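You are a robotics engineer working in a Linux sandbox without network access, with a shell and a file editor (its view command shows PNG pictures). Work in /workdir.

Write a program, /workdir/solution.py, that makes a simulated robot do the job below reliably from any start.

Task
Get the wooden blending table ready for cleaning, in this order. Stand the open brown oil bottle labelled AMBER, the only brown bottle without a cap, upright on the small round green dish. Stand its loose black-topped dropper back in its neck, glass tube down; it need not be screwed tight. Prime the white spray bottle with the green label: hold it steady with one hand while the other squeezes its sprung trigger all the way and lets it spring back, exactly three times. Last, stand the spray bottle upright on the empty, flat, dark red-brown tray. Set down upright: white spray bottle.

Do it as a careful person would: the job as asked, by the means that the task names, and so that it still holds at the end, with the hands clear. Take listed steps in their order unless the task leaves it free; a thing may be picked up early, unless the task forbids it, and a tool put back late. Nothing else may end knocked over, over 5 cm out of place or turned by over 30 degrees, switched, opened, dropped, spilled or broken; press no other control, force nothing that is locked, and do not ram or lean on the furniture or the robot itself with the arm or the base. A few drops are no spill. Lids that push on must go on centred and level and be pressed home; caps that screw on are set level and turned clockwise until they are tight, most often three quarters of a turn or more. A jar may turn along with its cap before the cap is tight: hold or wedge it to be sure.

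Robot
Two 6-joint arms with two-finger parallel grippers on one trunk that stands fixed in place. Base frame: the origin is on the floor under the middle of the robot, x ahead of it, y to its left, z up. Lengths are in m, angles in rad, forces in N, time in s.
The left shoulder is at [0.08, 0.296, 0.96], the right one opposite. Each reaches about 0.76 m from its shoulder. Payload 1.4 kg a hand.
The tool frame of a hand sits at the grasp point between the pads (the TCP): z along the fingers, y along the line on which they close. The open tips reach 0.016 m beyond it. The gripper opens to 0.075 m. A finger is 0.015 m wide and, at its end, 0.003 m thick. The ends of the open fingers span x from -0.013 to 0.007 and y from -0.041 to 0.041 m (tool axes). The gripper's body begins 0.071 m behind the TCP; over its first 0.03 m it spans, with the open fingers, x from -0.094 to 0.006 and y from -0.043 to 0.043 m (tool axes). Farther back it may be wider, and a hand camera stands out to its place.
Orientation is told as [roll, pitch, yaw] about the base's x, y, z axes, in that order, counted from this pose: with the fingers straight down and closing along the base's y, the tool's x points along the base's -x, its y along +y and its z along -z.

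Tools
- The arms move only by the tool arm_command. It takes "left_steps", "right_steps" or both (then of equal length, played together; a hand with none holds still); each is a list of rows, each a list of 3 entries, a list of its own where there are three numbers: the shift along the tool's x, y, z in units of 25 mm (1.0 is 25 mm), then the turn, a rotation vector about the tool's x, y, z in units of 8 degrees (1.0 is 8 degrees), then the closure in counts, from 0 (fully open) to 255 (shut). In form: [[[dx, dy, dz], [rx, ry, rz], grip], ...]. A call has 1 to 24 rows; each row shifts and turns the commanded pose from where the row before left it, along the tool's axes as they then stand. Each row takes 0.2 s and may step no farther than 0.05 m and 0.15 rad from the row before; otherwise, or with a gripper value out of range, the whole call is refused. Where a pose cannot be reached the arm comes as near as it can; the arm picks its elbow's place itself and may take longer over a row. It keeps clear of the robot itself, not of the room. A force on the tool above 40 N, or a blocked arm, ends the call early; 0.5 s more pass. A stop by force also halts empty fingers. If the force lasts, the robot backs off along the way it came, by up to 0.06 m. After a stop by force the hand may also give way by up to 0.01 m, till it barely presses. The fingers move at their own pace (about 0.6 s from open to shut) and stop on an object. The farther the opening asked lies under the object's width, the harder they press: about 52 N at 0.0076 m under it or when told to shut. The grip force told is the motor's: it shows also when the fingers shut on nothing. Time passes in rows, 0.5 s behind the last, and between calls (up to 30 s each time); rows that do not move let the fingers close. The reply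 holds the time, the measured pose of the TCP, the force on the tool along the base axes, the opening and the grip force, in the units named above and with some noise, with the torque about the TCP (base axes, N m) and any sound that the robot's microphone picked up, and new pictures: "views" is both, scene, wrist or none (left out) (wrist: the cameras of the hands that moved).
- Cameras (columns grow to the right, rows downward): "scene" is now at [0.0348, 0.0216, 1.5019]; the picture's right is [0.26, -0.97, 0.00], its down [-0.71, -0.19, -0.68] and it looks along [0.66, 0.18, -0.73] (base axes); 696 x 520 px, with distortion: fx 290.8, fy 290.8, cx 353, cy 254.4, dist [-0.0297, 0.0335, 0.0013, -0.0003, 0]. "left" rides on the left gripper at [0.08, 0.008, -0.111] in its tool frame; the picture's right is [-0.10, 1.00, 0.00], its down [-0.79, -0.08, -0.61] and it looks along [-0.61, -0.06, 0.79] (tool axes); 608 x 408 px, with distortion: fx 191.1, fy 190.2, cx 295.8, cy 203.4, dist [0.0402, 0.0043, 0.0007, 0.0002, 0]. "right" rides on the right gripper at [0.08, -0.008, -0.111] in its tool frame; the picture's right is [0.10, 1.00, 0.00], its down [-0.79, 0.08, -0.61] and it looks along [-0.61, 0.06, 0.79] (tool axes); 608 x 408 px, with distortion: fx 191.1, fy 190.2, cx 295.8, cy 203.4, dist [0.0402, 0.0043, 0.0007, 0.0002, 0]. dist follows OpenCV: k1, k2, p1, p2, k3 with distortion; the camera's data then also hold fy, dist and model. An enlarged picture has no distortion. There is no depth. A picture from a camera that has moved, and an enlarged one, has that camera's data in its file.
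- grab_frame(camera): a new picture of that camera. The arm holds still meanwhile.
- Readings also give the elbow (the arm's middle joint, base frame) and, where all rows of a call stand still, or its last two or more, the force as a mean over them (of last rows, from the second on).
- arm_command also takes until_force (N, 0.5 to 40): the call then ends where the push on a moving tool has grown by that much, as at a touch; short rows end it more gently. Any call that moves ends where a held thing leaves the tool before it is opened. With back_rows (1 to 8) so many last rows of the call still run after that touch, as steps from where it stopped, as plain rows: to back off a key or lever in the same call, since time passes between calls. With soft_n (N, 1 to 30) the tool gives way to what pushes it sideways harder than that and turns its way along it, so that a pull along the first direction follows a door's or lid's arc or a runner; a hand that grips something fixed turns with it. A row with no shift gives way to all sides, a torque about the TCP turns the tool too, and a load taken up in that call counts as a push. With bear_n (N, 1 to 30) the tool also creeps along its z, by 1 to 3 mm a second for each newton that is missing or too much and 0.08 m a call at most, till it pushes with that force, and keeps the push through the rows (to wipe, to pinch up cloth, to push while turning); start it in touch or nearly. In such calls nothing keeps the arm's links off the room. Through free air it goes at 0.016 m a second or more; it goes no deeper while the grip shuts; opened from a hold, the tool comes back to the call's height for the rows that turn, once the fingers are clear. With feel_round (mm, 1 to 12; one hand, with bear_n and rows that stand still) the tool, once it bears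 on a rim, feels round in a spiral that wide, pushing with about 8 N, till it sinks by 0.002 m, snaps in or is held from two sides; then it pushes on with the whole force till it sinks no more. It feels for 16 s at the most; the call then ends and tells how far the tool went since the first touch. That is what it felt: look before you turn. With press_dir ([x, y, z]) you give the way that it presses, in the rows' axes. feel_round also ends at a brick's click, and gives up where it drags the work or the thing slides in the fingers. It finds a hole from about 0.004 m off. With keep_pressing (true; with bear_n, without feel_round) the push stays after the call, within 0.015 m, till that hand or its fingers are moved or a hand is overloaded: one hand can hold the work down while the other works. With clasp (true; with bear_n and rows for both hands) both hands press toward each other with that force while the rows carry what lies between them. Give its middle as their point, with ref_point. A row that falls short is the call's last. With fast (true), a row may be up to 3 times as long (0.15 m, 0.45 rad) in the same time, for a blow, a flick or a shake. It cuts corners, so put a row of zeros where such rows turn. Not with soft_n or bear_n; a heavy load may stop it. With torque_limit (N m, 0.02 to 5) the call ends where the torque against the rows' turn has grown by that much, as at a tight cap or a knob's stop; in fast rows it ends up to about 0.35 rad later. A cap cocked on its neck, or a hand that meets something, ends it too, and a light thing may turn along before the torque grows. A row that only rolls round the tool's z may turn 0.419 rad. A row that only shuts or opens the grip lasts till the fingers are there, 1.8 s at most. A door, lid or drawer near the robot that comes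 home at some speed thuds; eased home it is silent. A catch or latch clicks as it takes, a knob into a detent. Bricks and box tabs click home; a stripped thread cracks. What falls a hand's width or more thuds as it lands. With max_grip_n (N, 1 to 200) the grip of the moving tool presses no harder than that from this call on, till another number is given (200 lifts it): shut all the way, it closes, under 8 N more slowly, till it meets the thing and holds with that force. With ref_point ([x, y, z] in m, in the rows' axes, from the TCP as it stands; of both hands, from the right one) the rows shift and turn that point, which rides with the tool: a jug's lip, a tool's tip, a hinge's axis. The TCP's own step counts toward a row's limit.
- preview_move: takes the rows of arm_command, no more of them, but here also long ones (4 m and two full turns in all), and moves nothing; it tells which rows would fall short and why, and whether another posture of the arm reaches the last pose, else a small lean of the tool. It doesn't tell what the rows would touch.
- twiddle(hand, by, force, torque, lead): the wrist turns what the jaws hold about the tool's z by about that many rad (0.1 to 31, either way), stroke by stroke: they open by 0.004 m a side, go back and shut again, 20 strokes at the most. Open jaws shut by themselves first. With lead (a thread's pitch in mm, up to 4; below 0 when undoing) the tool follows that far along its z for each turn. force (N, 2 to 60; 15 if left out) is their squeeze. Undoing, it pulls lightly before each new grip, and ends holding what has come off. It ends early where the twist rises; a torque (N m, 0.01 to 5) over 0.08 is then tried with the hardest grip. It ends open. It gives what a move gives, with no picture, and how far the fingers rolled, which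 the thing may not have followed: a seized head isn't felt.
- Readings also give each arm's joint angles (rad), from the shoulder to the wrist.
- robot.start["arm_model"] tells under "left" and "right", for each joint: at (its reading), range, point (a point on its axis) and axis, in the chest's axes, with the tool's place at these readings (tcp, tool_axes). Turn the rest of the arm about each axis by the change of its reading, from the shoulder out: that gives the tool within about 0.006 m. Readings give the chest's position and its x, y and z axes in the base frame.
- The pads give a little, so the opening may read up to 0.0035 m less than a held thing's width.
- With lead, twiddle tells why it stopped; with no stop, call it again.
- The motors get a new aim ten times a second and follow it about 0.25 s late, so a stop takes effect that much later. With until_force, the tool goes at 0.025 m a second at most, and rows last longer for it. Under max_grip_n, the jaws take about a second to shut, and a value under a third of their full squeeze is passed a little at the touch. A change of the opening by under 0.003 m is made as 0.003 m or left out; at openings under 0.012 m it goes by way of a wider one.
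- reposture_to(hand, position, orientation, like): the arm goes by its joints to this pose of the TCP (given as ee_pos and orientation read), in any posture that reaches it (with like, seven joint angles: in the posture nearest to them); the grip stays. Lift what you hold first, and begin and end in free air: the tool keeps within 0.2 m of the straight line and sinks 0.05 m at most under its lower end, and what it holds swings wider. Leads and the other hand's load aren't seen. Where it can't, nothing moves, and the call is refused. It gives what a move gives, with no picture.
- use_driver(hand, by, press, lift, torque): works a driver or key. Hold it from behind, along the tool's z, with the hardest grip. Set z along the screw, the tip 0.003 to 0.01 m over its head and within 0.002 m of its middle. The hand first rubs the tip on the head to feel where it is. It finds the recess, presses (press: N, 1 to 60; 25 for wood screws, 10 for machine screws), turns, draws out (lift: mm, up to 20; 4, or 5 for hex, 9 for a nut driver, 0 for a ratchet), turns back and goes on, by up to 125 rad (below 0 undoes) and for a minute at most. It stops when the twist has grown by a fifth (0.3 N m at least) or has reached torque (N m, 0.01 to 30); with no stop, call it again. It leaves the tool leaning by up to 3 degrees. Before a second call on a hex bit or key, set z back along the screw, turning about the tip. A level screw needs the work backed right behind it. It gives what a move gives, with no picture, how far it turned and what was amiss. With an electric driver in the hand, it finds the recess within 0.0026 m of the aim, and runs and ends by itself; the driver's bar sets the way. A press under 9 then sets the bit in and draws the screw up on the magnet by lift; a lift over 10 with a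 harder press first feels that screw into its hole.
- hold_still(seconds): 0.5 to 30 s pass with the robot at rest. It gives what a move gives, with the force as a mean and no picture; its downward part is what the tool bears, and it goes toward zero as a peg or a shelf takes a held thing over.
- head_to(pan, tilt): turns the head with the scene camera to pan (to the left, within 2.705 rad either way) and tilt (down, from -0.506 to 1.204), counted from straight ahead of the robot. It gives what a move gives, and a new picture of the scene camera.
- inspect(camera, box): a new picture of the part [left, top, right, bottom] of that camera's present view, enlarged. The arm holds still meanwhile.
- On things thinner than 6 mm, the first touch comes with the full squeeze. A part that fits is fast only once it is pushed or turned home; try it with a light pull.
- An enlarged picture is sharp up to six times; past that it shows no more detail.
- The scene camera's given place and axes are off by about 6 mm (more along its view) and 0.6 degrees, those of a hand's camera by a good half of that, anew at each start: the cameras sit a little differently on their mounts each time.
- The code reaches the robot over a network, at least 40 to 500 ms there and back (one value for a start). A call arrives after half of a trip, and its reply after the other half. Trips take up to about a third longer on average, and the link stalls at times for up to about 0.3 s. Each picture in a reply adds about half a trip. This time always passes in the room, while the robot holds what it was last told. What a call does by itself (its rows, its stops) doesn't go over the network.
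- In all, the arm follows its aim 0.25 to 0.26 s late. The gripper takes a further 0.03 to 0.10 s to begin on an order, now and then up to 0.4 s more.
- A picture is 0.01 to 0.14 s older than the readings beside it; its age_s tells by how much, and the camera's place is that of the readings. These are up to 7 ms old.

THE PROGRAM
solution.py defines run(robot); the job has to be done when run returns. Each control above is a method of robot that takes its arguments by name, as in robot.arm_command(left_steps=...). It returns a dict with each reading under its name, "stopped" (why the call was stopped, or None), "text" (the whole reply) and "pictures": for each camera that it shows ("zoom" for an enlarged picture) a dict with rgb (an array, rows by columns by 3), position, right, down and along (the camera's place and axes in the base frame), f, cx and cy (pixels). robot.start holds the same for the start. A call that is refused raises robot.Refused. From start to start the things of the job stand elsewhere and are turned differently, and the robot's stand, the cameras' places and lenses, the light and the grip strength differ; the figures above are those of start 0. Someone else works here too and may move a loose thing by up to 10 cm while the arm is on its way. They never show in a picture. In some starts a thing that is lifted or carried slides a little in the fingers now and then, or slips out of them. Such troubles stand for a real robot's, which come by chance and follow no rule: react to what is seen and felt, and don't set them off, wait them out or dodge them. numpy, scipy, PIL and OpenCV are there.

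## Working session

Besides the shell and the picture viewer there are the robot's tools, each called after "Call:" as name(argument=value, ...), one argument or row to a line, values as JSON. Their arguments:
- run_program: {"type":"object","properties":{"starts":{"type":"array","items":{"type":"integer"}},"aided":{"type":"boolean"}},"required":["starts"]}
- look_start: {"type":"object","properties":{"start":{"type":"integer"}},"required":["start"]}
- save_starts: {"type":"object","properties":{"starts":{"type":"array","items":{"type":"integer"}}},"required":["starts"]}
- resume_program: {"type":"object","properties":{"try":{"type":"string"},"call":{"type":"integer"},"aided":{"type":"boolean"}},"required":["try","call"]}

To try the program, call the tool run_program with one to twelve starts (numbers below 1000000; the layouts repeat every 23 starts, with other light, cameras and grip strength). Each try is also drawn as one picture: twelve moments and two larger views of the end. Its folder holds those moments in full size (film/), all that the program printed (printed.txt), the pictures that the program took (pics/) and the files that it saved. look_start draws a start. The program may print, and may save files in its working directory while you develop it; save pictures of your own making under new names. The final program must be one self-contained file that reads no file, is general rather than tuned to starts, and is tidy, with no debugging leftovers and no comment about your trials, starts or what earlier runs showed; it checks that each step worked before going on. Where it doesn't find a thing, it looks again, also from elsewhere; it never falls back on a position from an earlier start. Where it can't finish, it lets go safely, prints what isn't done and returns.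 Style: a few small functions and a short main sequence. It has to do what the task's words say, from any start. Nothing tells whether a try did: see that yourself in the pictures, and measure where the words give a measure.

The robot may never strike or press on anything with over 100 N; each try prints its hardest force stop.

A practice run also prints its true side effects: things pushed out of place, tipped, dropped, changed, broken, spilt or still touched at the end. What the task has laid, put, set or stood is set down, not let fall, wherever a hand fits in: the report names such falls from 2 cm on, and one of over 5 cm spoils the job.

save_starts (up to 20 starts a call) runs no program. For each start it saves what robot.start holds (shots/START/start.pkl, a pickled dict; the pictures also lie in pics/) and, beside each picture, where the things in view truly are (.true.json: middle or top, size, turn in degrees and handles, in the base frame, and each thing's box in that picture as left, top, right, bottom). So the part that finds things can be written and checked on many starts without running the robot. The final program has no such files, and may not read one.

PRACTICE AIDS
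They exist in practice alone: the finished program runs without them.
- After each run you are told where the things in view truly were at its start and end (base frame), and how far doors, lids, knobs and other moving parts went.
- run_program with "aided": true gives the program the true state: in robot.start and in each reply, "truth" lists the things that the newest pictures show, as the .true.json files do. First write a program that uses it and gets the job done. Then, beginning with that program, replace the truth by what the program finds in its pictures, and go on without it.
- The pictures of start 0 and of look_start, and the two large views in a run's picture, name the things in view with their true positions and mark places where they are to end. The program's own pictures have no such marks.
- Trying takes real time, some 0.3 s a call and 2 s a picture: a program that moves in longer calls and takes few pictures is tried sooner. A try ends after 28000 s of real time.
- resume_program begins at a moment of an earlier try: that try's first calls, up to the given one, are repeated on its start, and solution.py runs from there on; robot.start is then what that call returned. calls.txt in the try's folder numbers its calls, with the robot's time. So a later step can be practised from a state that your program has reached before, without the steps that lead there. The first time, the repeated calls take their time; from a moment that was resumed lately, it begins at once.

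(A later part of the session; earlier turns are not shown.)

```bash
cd /workdir; cat src/10_head.py src/20_view.py src/30_shapes.py src/40_fit.py src/45_find.py
```

```text
"""Oil bottle onto the dish, dropper into its neck, spray bottle primed and stood on the tray."""
from collections import namedtuple

import cv2
import numpy as np
from scipy.optimize import least_squares
from scipy.spatial.transform import Rotation, Slerp

TABLE = 0.93
UP = np.array([0.0, 0.0, 1.0])
DEG = np.pi / 180


class Setback(Exception):
    """A step did not go as planned."""


# ---------------------------------------------------------------- poses

Pose = namedtuple("Pose", "p R")
FINGERS_DOWN = np.diag([-1.0, 1.0, -1.0])
FINGERS_AHEAD = np.array([[0.0, 0.0, 1.0], [0.0, 1.0, 0.0], [-1.0, 0.0, 0.0]])


def rot(vector):
    return Rotation.from_rotvec(vector).as_matrix()


def rotvec(matrix):
    return Rotation.from_matrix(matrix).as_rotvec()


def unit(v):
    return v / np.linalg.norm(v, axis=-1, keepdims=True)


def level(heading):
    return np.array([np.cos(heading), np.sin(heading), 0.0])


def bearing(v):
    return np.arctan2(v[1], v[0])


def shifted(pose, by):
    return Pose(pose.p + by, pose.R)


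def within(frame, pose):
    """The pose as seen from frame."""
    return Pose((pose.p - frame.p) @ frame.R, frame.R.T @ pose.R)


def riding(frame, local):
    """The pose of what lies at local within frame."""
    return Pose(frame.p + frame.R @ local.p, frame.R @ local.R)


def apart(a, b):
    """The distance of two poses as seen from above."""
    return np.linalg.norm((a.p - b.p)[:2])


def lean(pose):
    return np.arccos(pose.R[2, 2].clip(-1, 1))


def paced(way, step):
    """Poses along a way of poses, at most step apart, that start and end gently."""
    turns = Rotation.from_matrix([pose.R for pose in way])
    points = np.array([pose.p for pose in way])
    lengths = np.maximum(np.linalg.norm(np.diff(points, axis=0), axis=1), 0.3 * (turns[1:] * turns[:-1].inv()).magnitude())
    marks = np.r_[0, np.cumsum(lengths + 1e-9)]
    t = np.linspace(0, 1, int(np.ceil(1.5 * marks[-1] / step)) + 1)[1:]
    at = marks[-1] * (t * t * (3 - 2 * t)).clip(0, 1)
    return list(map(Pose, np.stack([np.interp(at, marks, x) for x in points.T], 1), Slerp(marks, turns)(at).as_matrix()))


# ---------------------------------------------------------------- pictures

class View:
    """A picture with its camera; turn and shift correct the camera's told pose."""

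    def __init__(self, picture, turn=np.eye(3), shift=np.zeros(3)):
        self.rgb = picture["rgb"]
        self.size = np.array(self.rgb.shape[1::-1])
        self.position = picture["position"] + shift
        self.axes = np.array([picture[k] for k in ("right", "down", "along")]) @ turn.T
        self.focal = np.array([picture["f"], picture.get("fy", picture["f"])])
        self.centre = np.array([picture["cx"], picture["cy"]])
        self.dist = np.array(picture.get("dist", np.zeros(5)), float)

    def pixels(self, points):
        local = (points - self.position) @ self.axes.T
        xy = local[..., :2] / np.maximum(local[..., 2:], 1e-3)
        r2 = np.minimum((xy * xy).sum(-1, keepdims=True), 5)
        k1, k2, p1, p2, _ = self.dist
        swirl = np.array([p2, p1])
        xy = xy * (1 + k1 * r2 + k2 * r2 * r2 + 2 * (xy @ swirl)[..., None]) + swirl * r2
        return self.centre + self.focal * xy

    def rays(self, pixels):
        xy = (np.reshape(pixels, (-1, 1, 2)) - self.centre) / self.focal
        xy = cv2.undistortPoints(xy, np.eye(3), self.dist).reshape(-1, 2)
        return unit(np.c_[xy, np.ones(len(xy))] @ self.axes)

    def depth(self, points):
        return (points - self.position) @ self.axes[2]

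    def shows(self, pixels):
        return ((pixels >= 0) & (pixels <= self.size - 1)).all(-1)


def sample(image, pixels):
    """The image's values at pixels (any shape by 2), interpolated."""
    flat = pixels.reshape(-1, 2).astype(np.float32)
    padded = np.resize(flat, (len(flat) // 1024 + 1, 1024, 2))
    values = cv2.remap(image, padded, None, cv2.INTER_LINEAR, borderMode=cv2.BORDER_REPLICATE)
    return values.reshape(-1, *image.shape[2:])[:len(flat)].reshape(pixels.shape[:-1] + image.shape[2:])


def ramp(values, zero, one):
    return np.clip((values - zero) / (one - zero), 0, 1)


def table_grid(step):
    x, y = np.meshgrid(np.arange(0.28, 0.86, step), np.arange(-0.56, 0.66, step), indexing="ij")
    return np.stack([x, y, np.full_like(x, TABLE)], -1)


def wood_colour(view):
    """The table top's colour in this view, in a list that is empty if it isn't shown: the reference for all colours."""
    pixels = view.pixels(table_grid(0.01))
    seen = sample(view.rgb, pixels[view.shows(pixels)]).astype(float).reshape(-1, 3)
    wood = seen[(seen[:, 2] < 0.7 * seen[:, 0]) & (seen[:, 1] > 0.55 * seen[:, 0]) & (seen[:, 0] > 90)]
    return [np.median(wood, 0)] if len(wood) > 30 else []


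def colour_maps(view, wood):
    """For each colour class, how well each pixel belongs to it (0 to 1)."""
    rgb = (cv2.GaussianBlur(view.rgb.astype(np.float32), (0, 0), 0.7) / wood * [1, 0.71, 0.45]).astype(np.float32)
    r, g, b = cv2.split(rgb + 0.02)
    green = ramp(g / r, 1.0, 1.12) * ramp(g, 0.12, 0.2) * ramp(b / g, 1.25, 1.1)
    maps = {
        "rgb": rgb,
        "dark": ramp(r, 0.55, 0.35) * (1 - green),
        "black": ramp(r, 0.3, 0.17) * (1 - green),
        "green": green,
        "teal": ramp(g / r, 0.95, 1.15) * ramp(g, 0.07, 0.13) * ramp(b / r, 0.8, 1.0),
        "pale": ramp(b / r, 0.62, 0.76) * ramp(r, 0.4, 0.55) * (1 - green),
        "glaze": ramp(g / r, 0.87, 0.98) * ramp(g, 0.08, 0.15),
        "white": ramp(b / r, 0.55, 0.68) * ramp(g, 0.12, 0.25),
        "steel": ramp(b / r, 0.5, 0.65),
        "tray": np.maximum(ramp(g, 0.2, 0.13), ramp(g, 0.45, 0.35) * ramp(b / g, 0.68, 0.8)) * ramp(g / r, 1.1, 1.0),
        "dim": ramp(g, 0.47, 0.35) * ramp(r, 0.12, 0.2) * ramp(g / r, 1.02, 0.92),
    }
    maps["oil"] = np.maximum(maps["dark"], maps["pale"])
    maps["label"] = np.maximum(maps["dark"], maps["white"] * (1 - green))
    return maps


def squaring(view, free):
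    """The turn of the view that makes the room's straight edges upright and square."""
    grey = (255 * (cv2.cvtColor(view.rgb, cv2.COLOR_RGB2GRAY) / 255) ** 0.7).astype(np.uint8)
    ends = cv2.createLineSegmentDetector().detect(grey)[0].reshape(-1, 2, 2)
    length = np.linalg.norm(ends[:, 0] - ends[:, 1], axis=1)
    keep = (length > 12) & (sample(free, ends.mean(1)) > 0)
    a, b = view.rays(ends[keep, 0]), view.rays(ends[keep, 1])
    middle, normal, weight = unit(a + b), unit(np.cross(a, b)), np.sqrt(length[keep].clip(None, 80) / 20)

    def slants(x):
        return normal @ rot(x).T / np.sqrt((1 - (middle @ rot(x).T) ** 2).clip(0.05)) / DEG

    x = np.zeros(3)
    for scale in (5, 3, 2, 1.3, 1, 0.7):
        nearest = np.arange(len(normal)), np.abs(slants(x)).argmin(1)
        trust = weight / (1 + (slants(x)[nearest] / scale) ** 2)
        x = least_squares(lambda x: np.r_[trust * slants(x)[nearest], x / (4 * DEG)], x).x
    return rot(x)


# ---------------------------------------------------------------- the things' shapes
# Convex parts as point clouds; the origin is the middle of the foot, x along the nozzle.

def rings(*levels, power=2):
    """Stacked rings from (half length, half width, height) in mm; a higher power squares them."""
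    a = np.arange(0, 360, 7.5) * DEG
    c, s = (np.sign(f) * np.abs(f) ** (2 / power) for f in (np.cos(a), np.sin(a)))
    return np.vstack([np.c_[x * c, y * s, np.full_like(a, z)] for x, y, z in levels]) / 1000


def turned(*profile):
    return rings(*[(r, r, z) for r, z in profile])


def slab(half, *corners):
    """A plate of the given half thickness with (x, z) corners, in mm."""
    return np.array([(x, y, z) for x, z in corners for y in (-half, half)]) / 1000


SHAPES = {
    "bottle": [("label", turned((22.4, 14.1), (22.4, 54.4))),
               ("dark", turned((20.2, 0), (22.1, 2.5), (22.1, 14.1))),
               ("dark", turned((22.1, 54.4), (22.1, 62), (21.4, 67), (18.4, 72), (13.5, 76), (9.5, 78.5))),
               ("dark", turned((8.9, 78), (8.9, 93)))],
    "dropper": [("black", turned((13.15, 62.4), (13.15, 80.3), (11.6, 82.8))),
                ("black", turned((6.7, 82.8), (6.7, 95))),
                ("black", turned((6.7, 94), (7.5, 101.6), (6.2, 107.4), (2.5, 109.8)))],
    "dish": [("glaze", turned((39, 8.5), (39, 10)))],
    "tray": [("tray", rings((72.3, 52.3, 1), (74.5, 54.5, 7), (74.3, 54.3, 11.5), power=15))],
    "spray": [("white", rings((47, 25, 0), *[(51, 29, z) for z in (6, 40, 70, 100)], (47, 27.5, 120), (37, 23.5, 140), power=2.8)),
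              ("white", rings((37, 23.5, 140), (24, 18, 160), (17, 15, 172), power=2.3)),
              ("white", turned((15, 172), (13, 182), (13, 208))),
              ("white", slab(11, (-37, 238), (-20, 238), (43, 248), (44, 268), (-22, 269), (-31, 261))),
              ("white", slab(11, (-40, 231), (-35, 226), (-20, 238), (-37, 238))),
              ("teal", turned((16, 208), (16, 227))),
              ("teal", turned((10.5, 227), (10.5, 238))),
              ("teal", slab(5, (33.5, 245), (39.5, 246), (46, 222), (40, 222))),
              ("teal", slab(5, (40, 222), (46, 222), (44.5, 201), (38.5, 201))),
              ("teal", slab(7, (45, 252), (57, 252), (57, 267), (45, 267)))],
}
THINGS = ("spray", "dropper", "bottle", "dish", "tray")
FALLEN = {"bottle": "fallen bottle", "dropper": "fallen dropper"}
# On its side a thing has its top toward x, and its origin under the place where it is taken.
SHAPES["fallen bottle"] = [(colour, cloud[:, ::-1] + [-0.056, 0, 0.0224]) for colour, cloud in SHAPES["bottle"]]
SHAPES["fallen dropper"] = [(colour, cloud[:, ::-1] + [-0.074, 0, 0.0131]) for colour, cloud in SHAPES["dropper"]]


def middle_of(shape):
    return np.mean([cloud.mean(0) for _, cloud in shape], 0)


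def place(pose, local):
    return pose.p + local @ pose.R.T


def standing(p, yaw=0.0):
    return Pose(np.array([p[0], p[1], TABLE]), rot(UP * yaw))


# ---------------------------------------------------------------- fitting outlines

def uncovered(view, covers):
    """The mask of the pixels that these convex clouds leave free."""
    free = np.ones(view.rgb.shape[:2], np.uint8)
    for cloud in covers:
        if view.depth(cloud).min() > 0.02:
            cv2.fillConvexPoly(free, cv2.convexHull(view.pixels(cloud).astype(np.int32)), 0)
    return free


class Sight:
    """A view with its colour maps and the mask of its free pixels."""

    def __init__(self, view, wood, covers=()):
        self.view, self.maps, self.free = view, colour_maps(view, wood), uncovered(view, covers)

    def shows(self, pixels):
        return self.view.shows(pixels) & (sample(self.free, pixels) > 0)


def outline(view, shape, pose, count=50):
    """For each part: its colour, and the local points, pixels and outward normals of its visible outline."""
    hulls, toward = [], ((view.position - pose.p) @ pose.R) * [1, 1, 0]
    for colour, cloud in shape:
        pixels = view.pixels(place(pose, cloud)).astype(np.float32)
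        near = np.flatnonzero((np.abs(pixels - view.size / 2) < 2 * view.size).all(1))
        if len(near) > 3:
            order = near[cv2.convexHull(pixels[near], returnPoints=False)[:, 0]]
            hulls.append((colour, cloud[order], pixels[order], cloud.mean(0)))
    spacing = min(sum(cv2.arcLength(h[2], True) for h in hulls) / (count * (1 + len(hulls))), 400 / count)
    parts = []
    for colour, corners, hull, _ in hulls:
        sides = np.roll(hull, -1, 0) - hull
        lengths = np.r_[0, np.cumsum(np.linalg.norm(sides, axis=1))]
        marks = np.arange(0, lengths[-1] - 0.1, spacing / (4 if colour == "teal" else 1))
        at = np.interp(marks, lengths, np.arange(len(lengths)))
        k, share = at.astype(int), (at % 1)[:, None]
        local = corners[k] + share * (np.roll(corners, -1, 0) - corners)[k]
        pixels, normals = view.pixels(place(pose, local)), unit(sides[k][:, ::-1] * [1, -1])
        keep = (np.abs(pixels - view.size / 2) < 0.7 * view.size).all(1)
        for other_colour, _, other, middle in hulls:
            if other is not hull:
                beside = np.array([cv2.pointPolygonTest(other, q, False) < 0 for q in pixels + 2 * normals])
                keep &= beside | (((local - middle) @ toward > 0) & ([colour, other_colour].count("teal") == 1))
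        if keep.any():
            parts.append((colour, local[keep], pixels[keep], normals[keep]))
    return parts


def slide(sight, shape, pose, reach):
    """Score and pose where the outline, slid across the picture by up to reach, best parts colour from ground."""
    view = sight.view
    metres = view.depth(place(pose, middle_of(shape))) / view.focal[0]
    steps = np.linspace(-reach, reach, 21) / metres
    shifts = np.stack(np.meshgrid(steps, steps), -1).reshape(-1, 1, 2)
    gap, contrasts, shown = max(2.0, steps[1] - steps[0]), [], []
    for colour, _, pixels, normals in outline(view, shape, pose, 25):
        at = pixels + shifts
        contrasts.append(sample(sight.maps[colour], at - gap * normals) - sample(sight.maps[colour], at + gap * normals))
        shown.append(sight.shows(at))
    if not shown:
        return 0.0, pose
    shown = np.hstack(shown)
    score = (np.hstack(contrasts) * shown).mean(1) / shown.mean(1).clip(0.4)
    return score.max(), shifted(pose, shifts[score.argmax(), 0] @ view.axes[:2] * metres)


def edges(sight, shape, pose, width):
    """Outline points, the pixels of the nearby edges, the normals, and how sure each edge is."""
    offsets = np.arange(-np.ceil(2.5 * width) - 3, np.ceil(2.5 * width) + 4)
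    found = [(np.zeros((0, 3)), np.zeros((0, 2)), np.zeros((0, 2)), np.zeros(0))]
    for colour, local, pixels, normals in outline(sight.view, shape, pose):
        line = pixels[:, None] + offsets[:, None] * normals[:, None]
        rgb, member = sample(sight.maps["rgb"], line), sample(sight.maps[colour], line)
        change = np.linalg.norm(rgb[:, 4:-2] - rgb[:, 2:-4], axis=2)
        own = member[:, :-6] * (1 - 0.7 * member[:, 6:]) * np.exp(-0.5 * (offsets[3:-3] / width) ** 2)
        weight = change ** 2 * own + 1e-9
        hit = pixels + normals * (weight @ offsets[3:-3] / weight.sum(1))[:, None]
        sure = (np.minimum(change / 0.1, 1) * own).max(1)
        seen = sight.shows(line[:, 1:-1]).all(1)
        found.append((local[seen], hit[seen], normals[seen], sure[seen]))
    return [np.concatenate(column) for column in zip(*found)]


def tube_line(sight, backdrop, pose, reach):
    """Like edges, for the middle of the dropper's faint glass tube: a ridge 6 mm wide that the backdrop lacks."""
    view, cell, half = sight.view, 0.00025, 11
    local = np.outer(np.linspace(0.009, 0.044, 36), UP)
    pixels = view.pixels(place(pose, local))
    normal = unit(pixels[-1] - pixels[0])[::-1] * [1, -1]
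    across = normal * (cell * view.focal[0] / view.depth(place(pose, local)))[:, None]
    shifts, slants = np.arange(-int(reach / cell), int(reach / cell) + 1), np.arange(-12, 13)
    wide = shifts[-1] + slants[-1] + half + 2
    line = pixels[:, None] + np.arange(-wide, wide + 1)[:, None] * across[:, None]
    behind = sample(backdrop.maps["rgb"], backdrop.view.pixels(view.position + view.rays(line)).reshape(line.shape))
    strip = cv2.GaussianBlur(np.log((sample(sight.maps["rgb"], line) + 0.05) / (behind + 0.05)), (0, 0), 1.2, sigmaY=2)
    steps = (strip[:, 4:] - strip[:, :-4]) * sight.shows(line)[:, 2:-2, None]
    ridge = -(steps[:, :-2 * half] * steps[:, 2 * half:]).sum(2)
    ridge = np.sign(ridge) * np.tanh(np.sqrt(np.abs(ridge)) / 0.15)
    ways = shifts[:, None, None] + slants[:, None] * np.linspace(-1, 1, len(local))
    scores = ridge[np.arange(len(local)), np.rint(ways).astype(int) + wide - half - 2].mean(2) - 0.001 * slants ** 2
    way = ways[np.unravel_index(scores.argmax(), scores.shape)]
    sure = 2 * ramp(scores.max(), 0.08, 0.2) * sight.shows(pixels)
    return local, pixels + way[:, None] * across, np.tile(normal, (len(local), 1)), sure


def fit(sights, shape, guess, spread, start=None, lines=()):
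    """The pose that lays the outline on the pictures' edges, and the share of the outline that is confirmed.

    spread: how far the guess may be off, along x, y, z (m) and about them (rad). lines: more edges, with their sights.
    """
    middle, start = middle_of(shape), start or guess

    def pose_of(x):
        R = rot(x[3:]) @ guess.R
        return Pose(place(guess, middle) + x[:3] - R @ middle, R)

    def misses(x):
        pose = pose_of(x)
        off = [sure * ((sight.view.pixels(place(pose, local)) - hit) * normals).sum(1) / 4
               for sight, (local, hit, normals, sure) in found + list(lines)]
        return np.hstack(off + [x / spread])

    x = np.r_[place(start, middle) - place(guess, middle), rotvec(start.R @ guess.R.T)]
    for width in (8, 6, 4, 3, 2, 2):
        found = [(sight, edges(sight, shape, pose_of(x), width)) for sight in sights]
        sureness = np.hstack([edge[3] for _, edge in found])
        if sureness.sum() < 12:
            return guess, 0.0
        now = misses(x)
        slopes = np.stack([misses(x + step) - now for step in 1e-5 * np.eye(6)], 1) / 1e-5
        x = x - np.linalg.lstsq(slopes, now, rcond=None)[0]
    return pose_of(x), float(np.mean(sureness > 0.5))


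# ---------------------------------------------------------------- finding things

def lattice(toward, across, heights):
    return np.stack(np.meshgrid(toward, across, heights), -1).reshape(-1, 3) / 1000


def arc(radii, height, half=180):
    a = np.linspace(-half, half, 12) * DEG
    return np.array([(r * np.cos(t), r * np.sin(t), height) for r in radii for t in a]) / 1000


# Colour, whether it is wanted, and points (toward the camera, across, up) where that is tested.
PROBES = {
    "bottle": [("dark", True, lattice(0, [-10, 0, 10], [68, 76])), ("dark", True, lattice(20, [-7, 0, 7], 5)),
               ("oil", True, lattice(0, [-14, 0, 14], [20, 35, 50])), ("oil", False, arc([33], 0, 80)),
               ("oil", False, lattice(0, [-30, 30, 0], [15, 45, 115]))],
    "dropper": [("black", True, lattice(0, [-6, 0, 6], [68, 74, 80])), ("black", True, lattice(0, 0, [92, 100])),
                ("oil", False, lattice(0, [-20, 20], [62, 72, 82])), ("oil", False, lattice(12, [-8, 0, 8], [40, 52]))],
    "dish": [("green", True, arc([15, 30], 8)), ("green", False, arc([48], 8))],
    "tray": [("dim", True, arc([25, 48], 4)), ("dim", False, arc([100], 4))],
    "spray": [("pale", True, lattice(0, [-15, 0, 15], [105, 130, 150])), ("pale", True, lattice(0, 0, [180, 195, 260])),
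              ("pale", True, lattice(22, [-8, 8], 3)), ("pale", False, lattice(0, [-28, 28], [185, 195])),
              ("pale", False, arc([60], 0, 70))],
    "fallen bottle": [("label", True, arc([4, 14], 24)), ("dark", True, arc([12, 24], 24)), ("dark", False, arc([65, 80], 10))],
    "fallen dropper": [("black", True, arc([2, 8], 13)), ("dark", False, arc([30, 45], 5))],
}
YAWS = dict.fromkeys(["spray", *FALLEN.values()], np.arange(0, 360, 15) * DEG) | {"tray": np.arange(0, 180, 10) * DEG}


def candidates(sight, kind, most=5):
    """The places on the table where the colours best suit a standing thing of this kind."""
    spots = table_grid(0.004).reshape(-1, 3)
    score = np.ones(len(spots))
    for colour, wanted, points in PROBES[kind]:
        toward = unit((sight.view.position - spots) * [1, 1, 0])
        frames = np.stack([toward, np.cross(UP, toward), np.broadcast_to(UP, toward.shape)], 1)
        pixels = sight.view.pixels(spots[:, None] + points @ frames)
        values = sample(sight.maps[colour], pixels)
        score *= ((values if wanted else 1 - values) * sight.view.shows(pixels)).mean(1)
        spots, score = spots[score > 0.12], score[score > 0.12]
        if not len(spots):
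            return []
    best = []
    for spot in spots[np.argsort(-score)]:
        if len(best) < most and all(np.linalg.norm(spot - other) > 0.045 for other in best):
            best.append(spot)
    return best


def capped(sight, pose):
    """Whether this bottle wears a black cap where an open one shows its brown neck."""
    frame = Pose(pose.p, rot(UP * bearing(sight.view.position - pose.p)))
    neck, shoulder = (np.median(sample(sight.maps["rgb"][..., 0], sight.view.pixels(place(frame, points))))
                      for points in (lattice(8, range(-5, 6), range(85, 92)), lattice(19, range(-9, 10), range(62, 73))))
    return neck < 0.6 * shoulder


def front_edge(sight):
    """How far ahead the table top begins."""
    grid = table_grid(0.005)[:50, 50:170]
    off = np.median(sample(sight.maps["dim"], sight.view.pixels(grid)), 1) > 0.5
    return grid[np.flatnonzero(off).max() if off.any() else 0, 0, 0]


def clutter(sight, edge, known):
    """Blocks round the dark, tall things that stand on the table besides the known ones."""
    grid = table_grid(0.008)

    def share(colour, heights):
        return np.mean([sample(sight.maps[colour], sight.view.pixels(grid + h * UP)) for h in heights], 0)

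    solid = (share("dark", [0.004, 0.07, 0.08, 0.1]) > 0.75) & (share("oil", [0.02, 0.04, 0.055]) > 0.75)
    solid &= sight.view.shows(sight.view.pixels(grid)) & (grid[..., 0] > edge + 0.12)
    for kind, pose in known.items():
        solid &= np.linalg.norm((grid - pose.p)[..., :2], axis=2) > (0.1 if kind == "tray" else 0.055)
    fronts = [strip[marks] for strip, marks in zip(np.array_split(grid, 50, 1), np.array_split(solid, 50, 1))]
    return [(cells[0, 0] + 0.15, cells[:, 1].mean(), 0, 0.15, 0.012, 0.005, TABLE, TABLE + 0.13) for cells in fronts if len(cells) > 3]
```

```bash
cd /workdir; cat src/50_arm.py src/60_plan.py
```

```text
# ---------------------------------------------------------------- the arms
# A stance is a pose of the TCP: x, y, z, heading, pitch. The jaws are level, but fingers
# that point well down also slant away from the robot, which lets the arm reach farther.

OPEN, SHUT, STEEP = 0.075, 255, 90 * DEG
PIVOT = np.array([0, 0, 0.22])  # from where a hand's unread tilt begins to its TCP
FINGER_TIP = np.array([(6, 0, 16), (6, 3, 16), (-9, 0, 16), (-15, 0, 0), (-22, 0, -10), (6, 0, -10), (6, 7.5, -10)]) / 1000
FINGER_ROOT = np.array([(-22, 0, -10), (6, 7.5, -10), (6, 0, -10), (-56, 0, -43), (-80, 0, -58), (6, 23.5, -48),
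                        (6, 23.5, -70), (-60, 23.5, -70)]) / 1000
PALM = lattice([-94, -44, 6], [-43, 0, 43], [-71, -98])
WRIST = np.array([(-44, 0, -115, 30), (-44, 0, -160, 38), (-105, 0, -166, 38), (82, 0, -119, 17), (45, 0, -120, 8),
                  (12, 0, -121, 8)]) / 1000


def finger_parts(opening, outward=1):
    """The convex parts of both fingers; the root of the inner one is shorter."""
    parts = [(FINGER_TIP, 1), (FINGER_ROOT, 1), (FINGER_TIP, -1), (np.maximum(FINGER_ROOT, [-1, -1, -0.062]), -1)]
    return [(part + [0, opening / 2, 0]) * [1, side * outward, 1] for part, side in parts]


def hand_parts(opening):
    return finger_parts(opening) + [PALM]


def hand_balls(opening):
    """The hand as balls (x, y, z, radius) in the tool frame."""
    points = np.unique(np.vstack(hand_parts(opening)), axis=0)
    return np.vstack([np.c_[points, np.full(len(points), 0.004)], WRIST])


def pose_at(stance):
    stance = np.asarray(stance)
    heading, pitch = stance[..., 3:4], stance[..., 4:5]
    slant = -20 * DEG * np.sin(heading) * ramp(pitch, 46 * DEG, 55 * DEG)
    return Pose(stance[..., :3], rot(heading * UP) @ rot(slant * [1, 0, 0]) @ rot(pitch * [0, 1, 0]) @ FINGERS_AHEAD)


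def stance_of(pose):
    heading = bearing(np.cross(pose.R[:, 1], UP))
    return np.r_[pose.p, heading, np.arctan2(-pose.R[2, 2], pose.R[:, 2] @ level(heading))]


def linkage(base, poses):
    """For many poses: whether the arm reaches them, its strain, and balls along its links."""
    x, y, z = np.moveaxis(poses.R, -1, 0)
    wrist = poses.p - 0.1663 * z - 0.044 * x - base
    out = unit(wrist * [1, 1, 0])
    side = np.cross(UP, out)
    bend, pitch = np.arcsin((z * side).sum(1).clip(-1, 1)), np.arctan2(-z[:, 2], (z * out).sum(1))
    roll, radius = np.arctan2((x * side).sum(1), (y * side).sum(1)), (wrist * out).sum(1)
    far, high = radius - 0.02 - 0.074 * np.cos(pitch), wrist[:, 2] + 0.074 * np.sin(pitch)
    span = np.hypot(far, high)
    upper = np.arctan2(high, far) + np.arccos(((0.264 ** 2 + span ** 2 - 0.2522 ** 2) / (0.528 * span)).clip(-1, 1))
    elbow_far, elbow_high = 0.264 * np.cos(upper), 0.264 * np.sin(upper)
    flex = pitch + np.arctan2(high - elbow_high, far - elbow_far) - 0.24
    reached = ((span < 0.508) & (span > 0.17) & (radius > 0.07) & (out[:, 0] > 0.1) & (upper < 2.7)
               & (np.abs(flex) < 1.42) & (np.abs(bend) < 1.2) & (np.abs(roll) < 1.95))
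    elbow, joint = (base + (0.02 + f)[:, None] * out + h[:, None] * UP for f, h in ((elbow_far, elbow_high), (far, high)))
    links = [elbow + t * (joint - elbow) for t in np.linspace(0, 1, 5)] + [(elbow + base) / 2]
    balls = np.dstack([np.stack(links, 1), np.full((len(span), len(links)), 0.05)])
    return reached, bend ** 2 + 2 * ramp(span, 0.475, 0.51), balls


class Arm:
    """One arm. Its pose is the reading, corrected by what the cameras last showed."""

    def __init__(self, robot, side):
        self.robot, self.side = robot, side
        outward = 1 if side == "left" else -1
        self.base = np.array([0.06, 0.3 * outward, 0.96])
        self.home = np.r_[self.base + 0.2 * level(30 * DEG * outward) + 0.19 * UP, 30 * DEG * outward, 40 * DEG]
        self.reply, self.grip, self.grasp, self.holding = robot.start, 0, None, 0.0
        self.turn, self.shift, self.shifts = np.eye(3), np.zeros(3), []
        self.command = self.reading

    @property
    def reading(self):
        turn = Rotation.from_euler("xyz", self.reply[self.side + "_orientation"]).as_matrix()
        return Pose(np.array(self.reply[self.side + "_ee_pos"]), turn @ FINGERS_DOWN)

    @property
    def pose(self):
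        p, R = self.reading
        return Pose(p + self.shift + R @ (self.turn @ PIVOT - PIVOT), R @ self.turn)

    @property
    def lead(self):
        """How far the command lies ahead of the tool; it grows with the load on the soft joints."""
        return within(self.reading, self.command)

    @property
    def width(self):
        return self.reply[self.side + "_width"]

    @property
    def balls(self):
        """The hand and the links as balls, where they are now."""
        own, pose = hand_balls(self.width), self.pose
        return np.vstack([np.c_[place(pose, own[:, :3]), own[:, 3]], linkage(self.base + self.shift, Pose(pose.p[None], pose.R[None]))[2][0]])

    def send(self, rows, **options):
        self.reply = self.robot.arm_command(**{self.side + "_steps": rows}, **options)
        astray = self.grip < SHUT and np.linalg.norm(rotvec(self.lead.R)) > 4 * DEG
        if astray or self.reply["stopped"]:  # the command was cut short
            self.command = self.reading
        if self.width < self.holding or "left the tool" in (self.reply["stopped"] or ""):
            self.holding = 0.0
            raise Setback(f"the {self.side} hand has lost its hold")
        if self.reply["stopped"]:
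            raise Setback(f"the {self.side} arm was stopped: {self.reply['stopped']}")

    def follow(self, way, step):
        poses = [self.pose] + paced([self.pose] + way, step)
        for first in range(0, len(poses) - 1, 24):
            rows = []
            for last, pose in zip(poses[first:], poses[first + 1:first + 25]):
                shift, turn, axes = pose.p - last.p, pose.R @ last.R.T, self.command.R
                rows.append([(shift @ axes / 0.025).tolist(), (rotvec(turn) @ axes / (8 * DEG)).tolist(), self.grip])
                self.command = Pose(self.command.p + shift, turn @ axes)
            self.send(rows)

    def move(self, goal, step=0.015, near=None):
        """Go straight to goal; with near, correct till the hand rests that near it or something is in its way."""
        self.follow([goal], step)
        for _ in range(4 if near else 0):
            miss = goal.p - self.pose.p
            if np.linalg.norm(miss) < near:
                return
            self.follow([goal], step)
            if np.linalg.norm(miss) > 0.008 and np.linalg.norm(goal.p - self.pose.p) > 0.75 * np.linalg.norm(miss):
                return self.follow([shifted(self.pose, -miss)], step)

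    def ease(self, goal, lead):
        """Go toward goal while the command falls back to the given lead, so that a support takes the load over."""
        rest = riding(self.reading, lead)
        self.move(Pose(goal.p + rest.p - self.command.p, rest.R @ self.command.R.T @ goal.R), step=0.008)

    def jaws(self, opening, force=30):
        """Open or shut the fingers, and tell whether something clicked."""
        self.grip, self.holding = int(round(SHUT * (1 - opening / OPEN))), 0.0
        self.send([[[0, 0, 0], [0, 0, 0], self.grip]], max_grip_n=force)
        return "click" in (self.reply.get("heard") or "")


# ---------------------------------------------------------------- planning
# An obstacle is an upright rounded block: x, y, yaw, half length, half width, rounding, bottom, top.

BLOCKS = {  # ahead of the middle, half length, half width, rounding, bottom, top
    "bottle": [(0, 0, 0, 0.022, 0, 0.093)],
    "dropper": [(0, 0, 0, 0.018, 0, 0.112)],
    "dish": [(0, 0, 0, 0.03, -0.1, -0.005)],
    "tray": [(0, 0.065, 0.045, 0, -0.1, -0.005)],
    "spray": [(0, 0.022, 0, 0.03, 0, 0.14), (0, 0, 0, 0.026, 0.14, 0.2), (0.01, 0.038, 0, 0.014, 0.2, 0.27)],
    "fallen bottle": [(-0.01, 0.026, 0, 0.022, 0, 0.045)],
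    "fallen dropper": [(-0.02, 0.045, 0, 0.012, 0, 0.026)],
}
LOADS = {  # the carried thing as balls
    "bottle": np.array([(0, 0, z, 22) for z in (25, 65)]) / 1000,
    "dropper": np.array([(0, 0, z, 8) for z in (8, 35, 70)]) / 1000,
    "spray": np.array([(x, 0, z, 30) for x in (-22, 22) for z in (32, 70, 110)] + [(x, 0, 245, 25) for x in (-20, 38)]) / 1000,
    "fallen bottle": np.array([(x, 0, 22, 22) for x in (-36, 14)]) / 1000,
    "fallen dropper": np.array([(x, 0, 13, 11) for x in (-65, -30, 0, 25)]) / 1000,
}

# height on the thing, distance short of its axis, pitch, heading from the thing's x, jaw opening, width when
# held, force, stand-off behind and above, how much the planner dislikes it, and offset along the thing's x.
Grasp = namedtuple("Grasp", "height short pitch heading opening width force back up cost ahead", defaults=[0])
AROUND = np.arange(0, 360, 10) * DEG
BODY = [Grasp(0.065, 0.012, 20 * DEG, h, OPEN, 0.058, 45, 0.095, 0.05, 0) for h in (0, np.pi)]
GRASPS = {
    "bottle": [Grasp(0.056, 0, p * DEG, h, OPEN, 0.043, 20, 0.075, 0.05, (35 - p) / 50)
               for p in (20, 25, 30, 35) for h in AROUND],
    "dropper": [Grasp(0.076, 0, p * DEG, h, OPEN, 0.027, 20, 0.05, 0.08, (45 - p) / 50)
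                for p in (25, 30, 35, 40, 45) for h in AROUND],
    "spray": BODY + [Grasp(0.187, -0.005, 0, h * DEG, 0.056, 0.03, 45, 0.094, 0, 1.5 + 0.7 * (abs(h) > 80))
                     for h in (*range(-90, 91, 15), 180)],
    "fallen bottle": [Grasp(0.025 if p < 50 else 0.029, 0, p * DEG, h, 0.068, 0.043, 20, 0.03, 0.06, (75 - p) / 80)
                      for p in (35, 45, 55, 65, 75) for h in (0, np.pi)],
    "fallen dropper": [Grasp(0.019 if p < 50 else 0.024, 0, p * DEG, h, 0.044, 0.027, 20, 0.03, 0.06, (75 - p) / 80)
                       for p in (38, 45, 55, 65, 75) for h in (0, np.pi)],
}
RIGHTING = {  # a grasp on the fallen thing, and the same once the thing is upright
    "bottle": (Grasp(0.029, 0.002, 110 * DEG, 0, 0.068, 0.043, 20, -0.012, 0.05, 0), GRASPS["bottle"][0]._replace(short=0.007)),
    "dropper": (Grasp(0.024, 0.002, 115 * DEG, 0, 0.044, 0.027, 20, -0.012, 0.05, 0), GRASPS["dropper"][0]._replace(short=0.011)),
}
LIFT = {"bottle": 0.028, "dropper": 0.112, "spray": 0.044, "fallen bottle": 0.028, "fallen dropper": 0.028}
HOLDS = [BODY[0]._replace(short=0.015), BODY[1]._replace(short=0.024, cost=0.2)]  # the second keeps clear of the trigger
PINCHES = [Grasp(0.204, 0.003, 10 * DEG, h, OPEN, 0.0505, 60, 0.07, 0, 0, 0.0145) for h in (-np.pi / 2, np.pi / 2)]
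TIGHT, ROOMY = 0.014, 0.04
Carry = namedtuple("Carry", "arm kind grasp source goal")


def yaw_of(pose):
    return bearing(pose.R[:, 0])


def blocks_of(kind, pose):
    yaw = yaw_of(pose)
    return [(*(pose.p + ahead * level(yaw))[:2], yaw, *size, pose.p[2] + low, pose.p[2] + high)
            for ahead, *size, low, high in BLOCKS[kind]]


def gaps(balls, blocks):
    """The distance from each ball to the nearest block."""
    x, y, z, radius = np.moveaxis(balls, -1, 0)
    least = np.ones_like(x)
    for bx, by, yaw, long, wide, rounding, low, high in blocks:
        c, s = np.cos(yaw), np.sin(yaw)
        along, across = np.abs((x - bx) * c + (y - by) * s) - long, np.abs((y - by) * c - (x - bx) * s) - wide
        beside, above = np.hypot(along.clip(0), across.clip(0)) - rounding, np.maximum(low - z, z - high)
        least = np.minimum(least, np.hypot(beside.clip(0), above.clip(0)) + np.maximum(beside, above).clip(None, 0))
    return least - radius


def room(arm, stances, blocks, load=None, opening=OPEN):
    """For each stance, the clearance of arm and load (-1 out of reach) and the arm's strain."""
    poses = pose_at(stances.reshape(-1, 5))
    reached, strain, links = linkage(arm.base + arm.shift, poses)
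    own = hand_balls(opening) if load is None else np.vstack([hand_balls(0.05), load])
    hand = np.dstack([poses.p[reached, None] + own[:, :3] @ poses.R[reached].transpose(0, 2, 1),
                      np.tile(own[:, 3], (reached.sum(), 1))])
    floor = (hand[..., 2] - hand[..., 3]).min(1) - TABLE + 0.02
    clear = np.full(len(reached), -1.0)
    clear[reached] = np.minimum(gaps(np.hstack([hand, links[reached]]), blocks).min(1), floor)
    return clear.reshape(stances.shape[:-1]), strain.reshape(stances.shape[:-1])


def sweep(arm, a, b, shares):
    """Stances from a to b, swinging about the arm's base."""
    def polar(s):
        d = s[..., :2] - arm.base[:2]
        yaw = np.arctan2(d[..., 1], d[..., 0])
        bend = (s[..., 3] - yaw + np.pi) % (2 * np.pi) - np.pi
        return np.stack([yaw, np.hypot(d[..., 0], d[..., 1]), s[..., 2], bend, s[..., 4]], -1)[..., None, :]

    yaw, far, z, bend, pitch = np.moveaxis(polar(a) + shares[:, None] * (polar(b) - polar(a)), -1, 0)
    return np.stack([arm.base[0] + far * np.cos(yaw), arm.base[1] + far * np.sin(yaw), z, yaw + bend, pitch], -1)


def route(arm, a, b, blocks, load=None):
    """The clearance and the stances of a roomy, short way from a to b; a load stays level and at its height."""
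    direct = room(arm, sweep(arm, a, b, np.linspace(0.05, 1, 40)), blocks, load)[0].min()
    if direct > ROOMY:
        return direct, [a, b]
    shares, luck = np.linspace(0, 1, 20), np.random.default_rng(0)
    scatter = np.linspace(0, 1.4, 250)[:, None] * ([0.09, 0.09, 0.07, 0.35, 0.15] if load is None else [0.08, 0.08, 0, 0.3, 0])
    vias = sweep(arm, a, b, np.array([0.5])) + luck.normal(size=scatter.shape) * scatter
    ways = np.hstack([sweep(arm, a, vias, shares), sweep(arm, vias, b, shares)])
    clear = room(arm, ways[:, 2:], blocks, load)[0]
    strides = np.linalg.norm(np.diff(ways[:, 1:], axis=1) * [1, 1, 1, 0.2, 0.2], axis=2)
    costs = (strides * (1 + 40 * np.exp(-clear.clip(-0.03) / 0.015))).sum(1) + 300 * (TIGHT - clear.min(1)).clip(0)
    return clear[costs.argmin()].min(), [a, vias[costs.argmin()], b]


def grasp_stance(grasp, pose):
    heading = yaw_of(pose) + grasp.heading
    return np.r_[place(pose, np.array([grasp.ahead, 0, grasp.height])) - grasp.short * level(heading), heading, grasp.pitch]


def stand_off(grasp, stance):
    """Where the hand waits and looks before it closes in, and where it goes after letting go."""
    heading = stance[..., 3:4]
    return stance + np.concatenate([-grasp.back * np.cos(heading), -grasp.back * np.sin(heading),
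                                    0 * heading + grasp.up, 0 * heading, 0 * heading], -1)


def raised(stance, by):
    return stance + np.multiply.outer(by, [0, 0, 1, 0, 0])


def load_of(kind, grasp):
    hand = pose_at(grasp_stance(grasp, standing([0, 0])))
    return np.c_[(LOADS[kind][:, :3] + TABLE * UP - hand.p) @ hand.R, LOADS[kind][:, 3]]


def merit(arm, grasp, stances, blocks, lifts=0.0):
    """How good it is to grasp or let go at each stance: roomy and unstrained; -inf where it can't be done."""
    off = stand_off(grasp, stances)
    clear, strain = room(arm, np.stack([stances, off, (stances + off) / 2, raised(stances, lifts)], -2), blocks, None, grasp.opening)
    clear = clear.min(-1)
    return np.where(clear > TIGHT, 60 * clear.clip(None, ROOMY) - strain.max(-1), -np.inf)


def put_merits(arm, kind, grasp, goals, blocks):
    """How good each goal is for a thing held with this grasp."""
    feet, headings = np.array([g.p for g in goals]), np.array([yaw_of(g) for g in goals]) + grasp.heading
    ahead = np.c_[np.cos(headings), np.sin(headings), 0 * headings]
    puts = np.c_[feet + grasp.height * UP - grasp.short * ahead, headings, 0 * headings + grasp.pitch]
    merits = merit(arm, grasp, puts, blocks, LIFT[kind] + TABLE - feet[:, 2])
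    if kind == "dropper":  # the head and the hand have to see the tube from different sides
        merits -= 4 * ramp(np.abs(np.cross(ahead, unit(feet * [1, 1, 0]))[:, 2]), 0.65, 0.2)
    return merits


def hover(kind, grasp, pose):
    """The stance in which the thing is carried over this pose."""
    return raised(grasp_stance(grasp, pose), LIFT[kind] + TABLE - pose.p[2])


def plan_carry(arms, kind, pose, goals, costs, blocks, target):
    """The best arm, grasp and goal to carry a thing with, or None. target: the blocks of what it goes onto."""
    options, around = [], blocks + target
    for arm in arms:
        for grasp in GRASPS[kind]:
            pick = grasp_stance(grasp, pose)
            first = merit(arm, grasp, pick, around, LIFT[kind]) - grasp.cost
            if first > -np.inf:
                total = first + put_merits(arm, kind, grasp, goals, blocks) - costs
                options += [(total[k], arm, grasp, goals[k]) for k in np.argsort(-total)[:3] if total[k] > -np.inf]
    for _, arm, grasp, goal in sorted(options, key=lambda option: -option[0])[:12]:
        ways = [(arm.home, stand_off(grasp, grasp_stance(grasp, pose)), around + blocks_of(kind, pose)),
                (hover(kind, grasp, pose), hover(kind, grasp, goal), blocks, load_of(kind, grasp)),
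                (stand_off(grasp, grasp_stance(grasp, goal)), arm.home, around + blocks_of(kind, goal))]
        if all(route(arm, *way)[0] > TIGHT for way in ways):
            return Carry(arm, kind, grasp, pose, goal)
    return None


def priming_merits(arms, poses, blocks):
    """For each pose of the spray bottle, the merit of the best way to prime it, and that way."""
    def merits_of(arm, grasp):
        return merit(arm, grasp, np.array([grasp_stance(grasp, pose) for pose in poses]), blocks) - grasp.cost

    ways = [(holder, hold, squeezer, pinch) for holder, squeezer in (arms, arms[::-1]) for hold in HOLDS for pinch in PINCHES
            if np.sin(hold.heading - pinch.heading) * squeezer.base[1] > 0]
    merits = [merits_of(*way[:2]) + merits_of(*way[2:]) for way in ways]
    return np.max(merits, 0), [ways[k] for k in np.argmax(merits, 0)]
```

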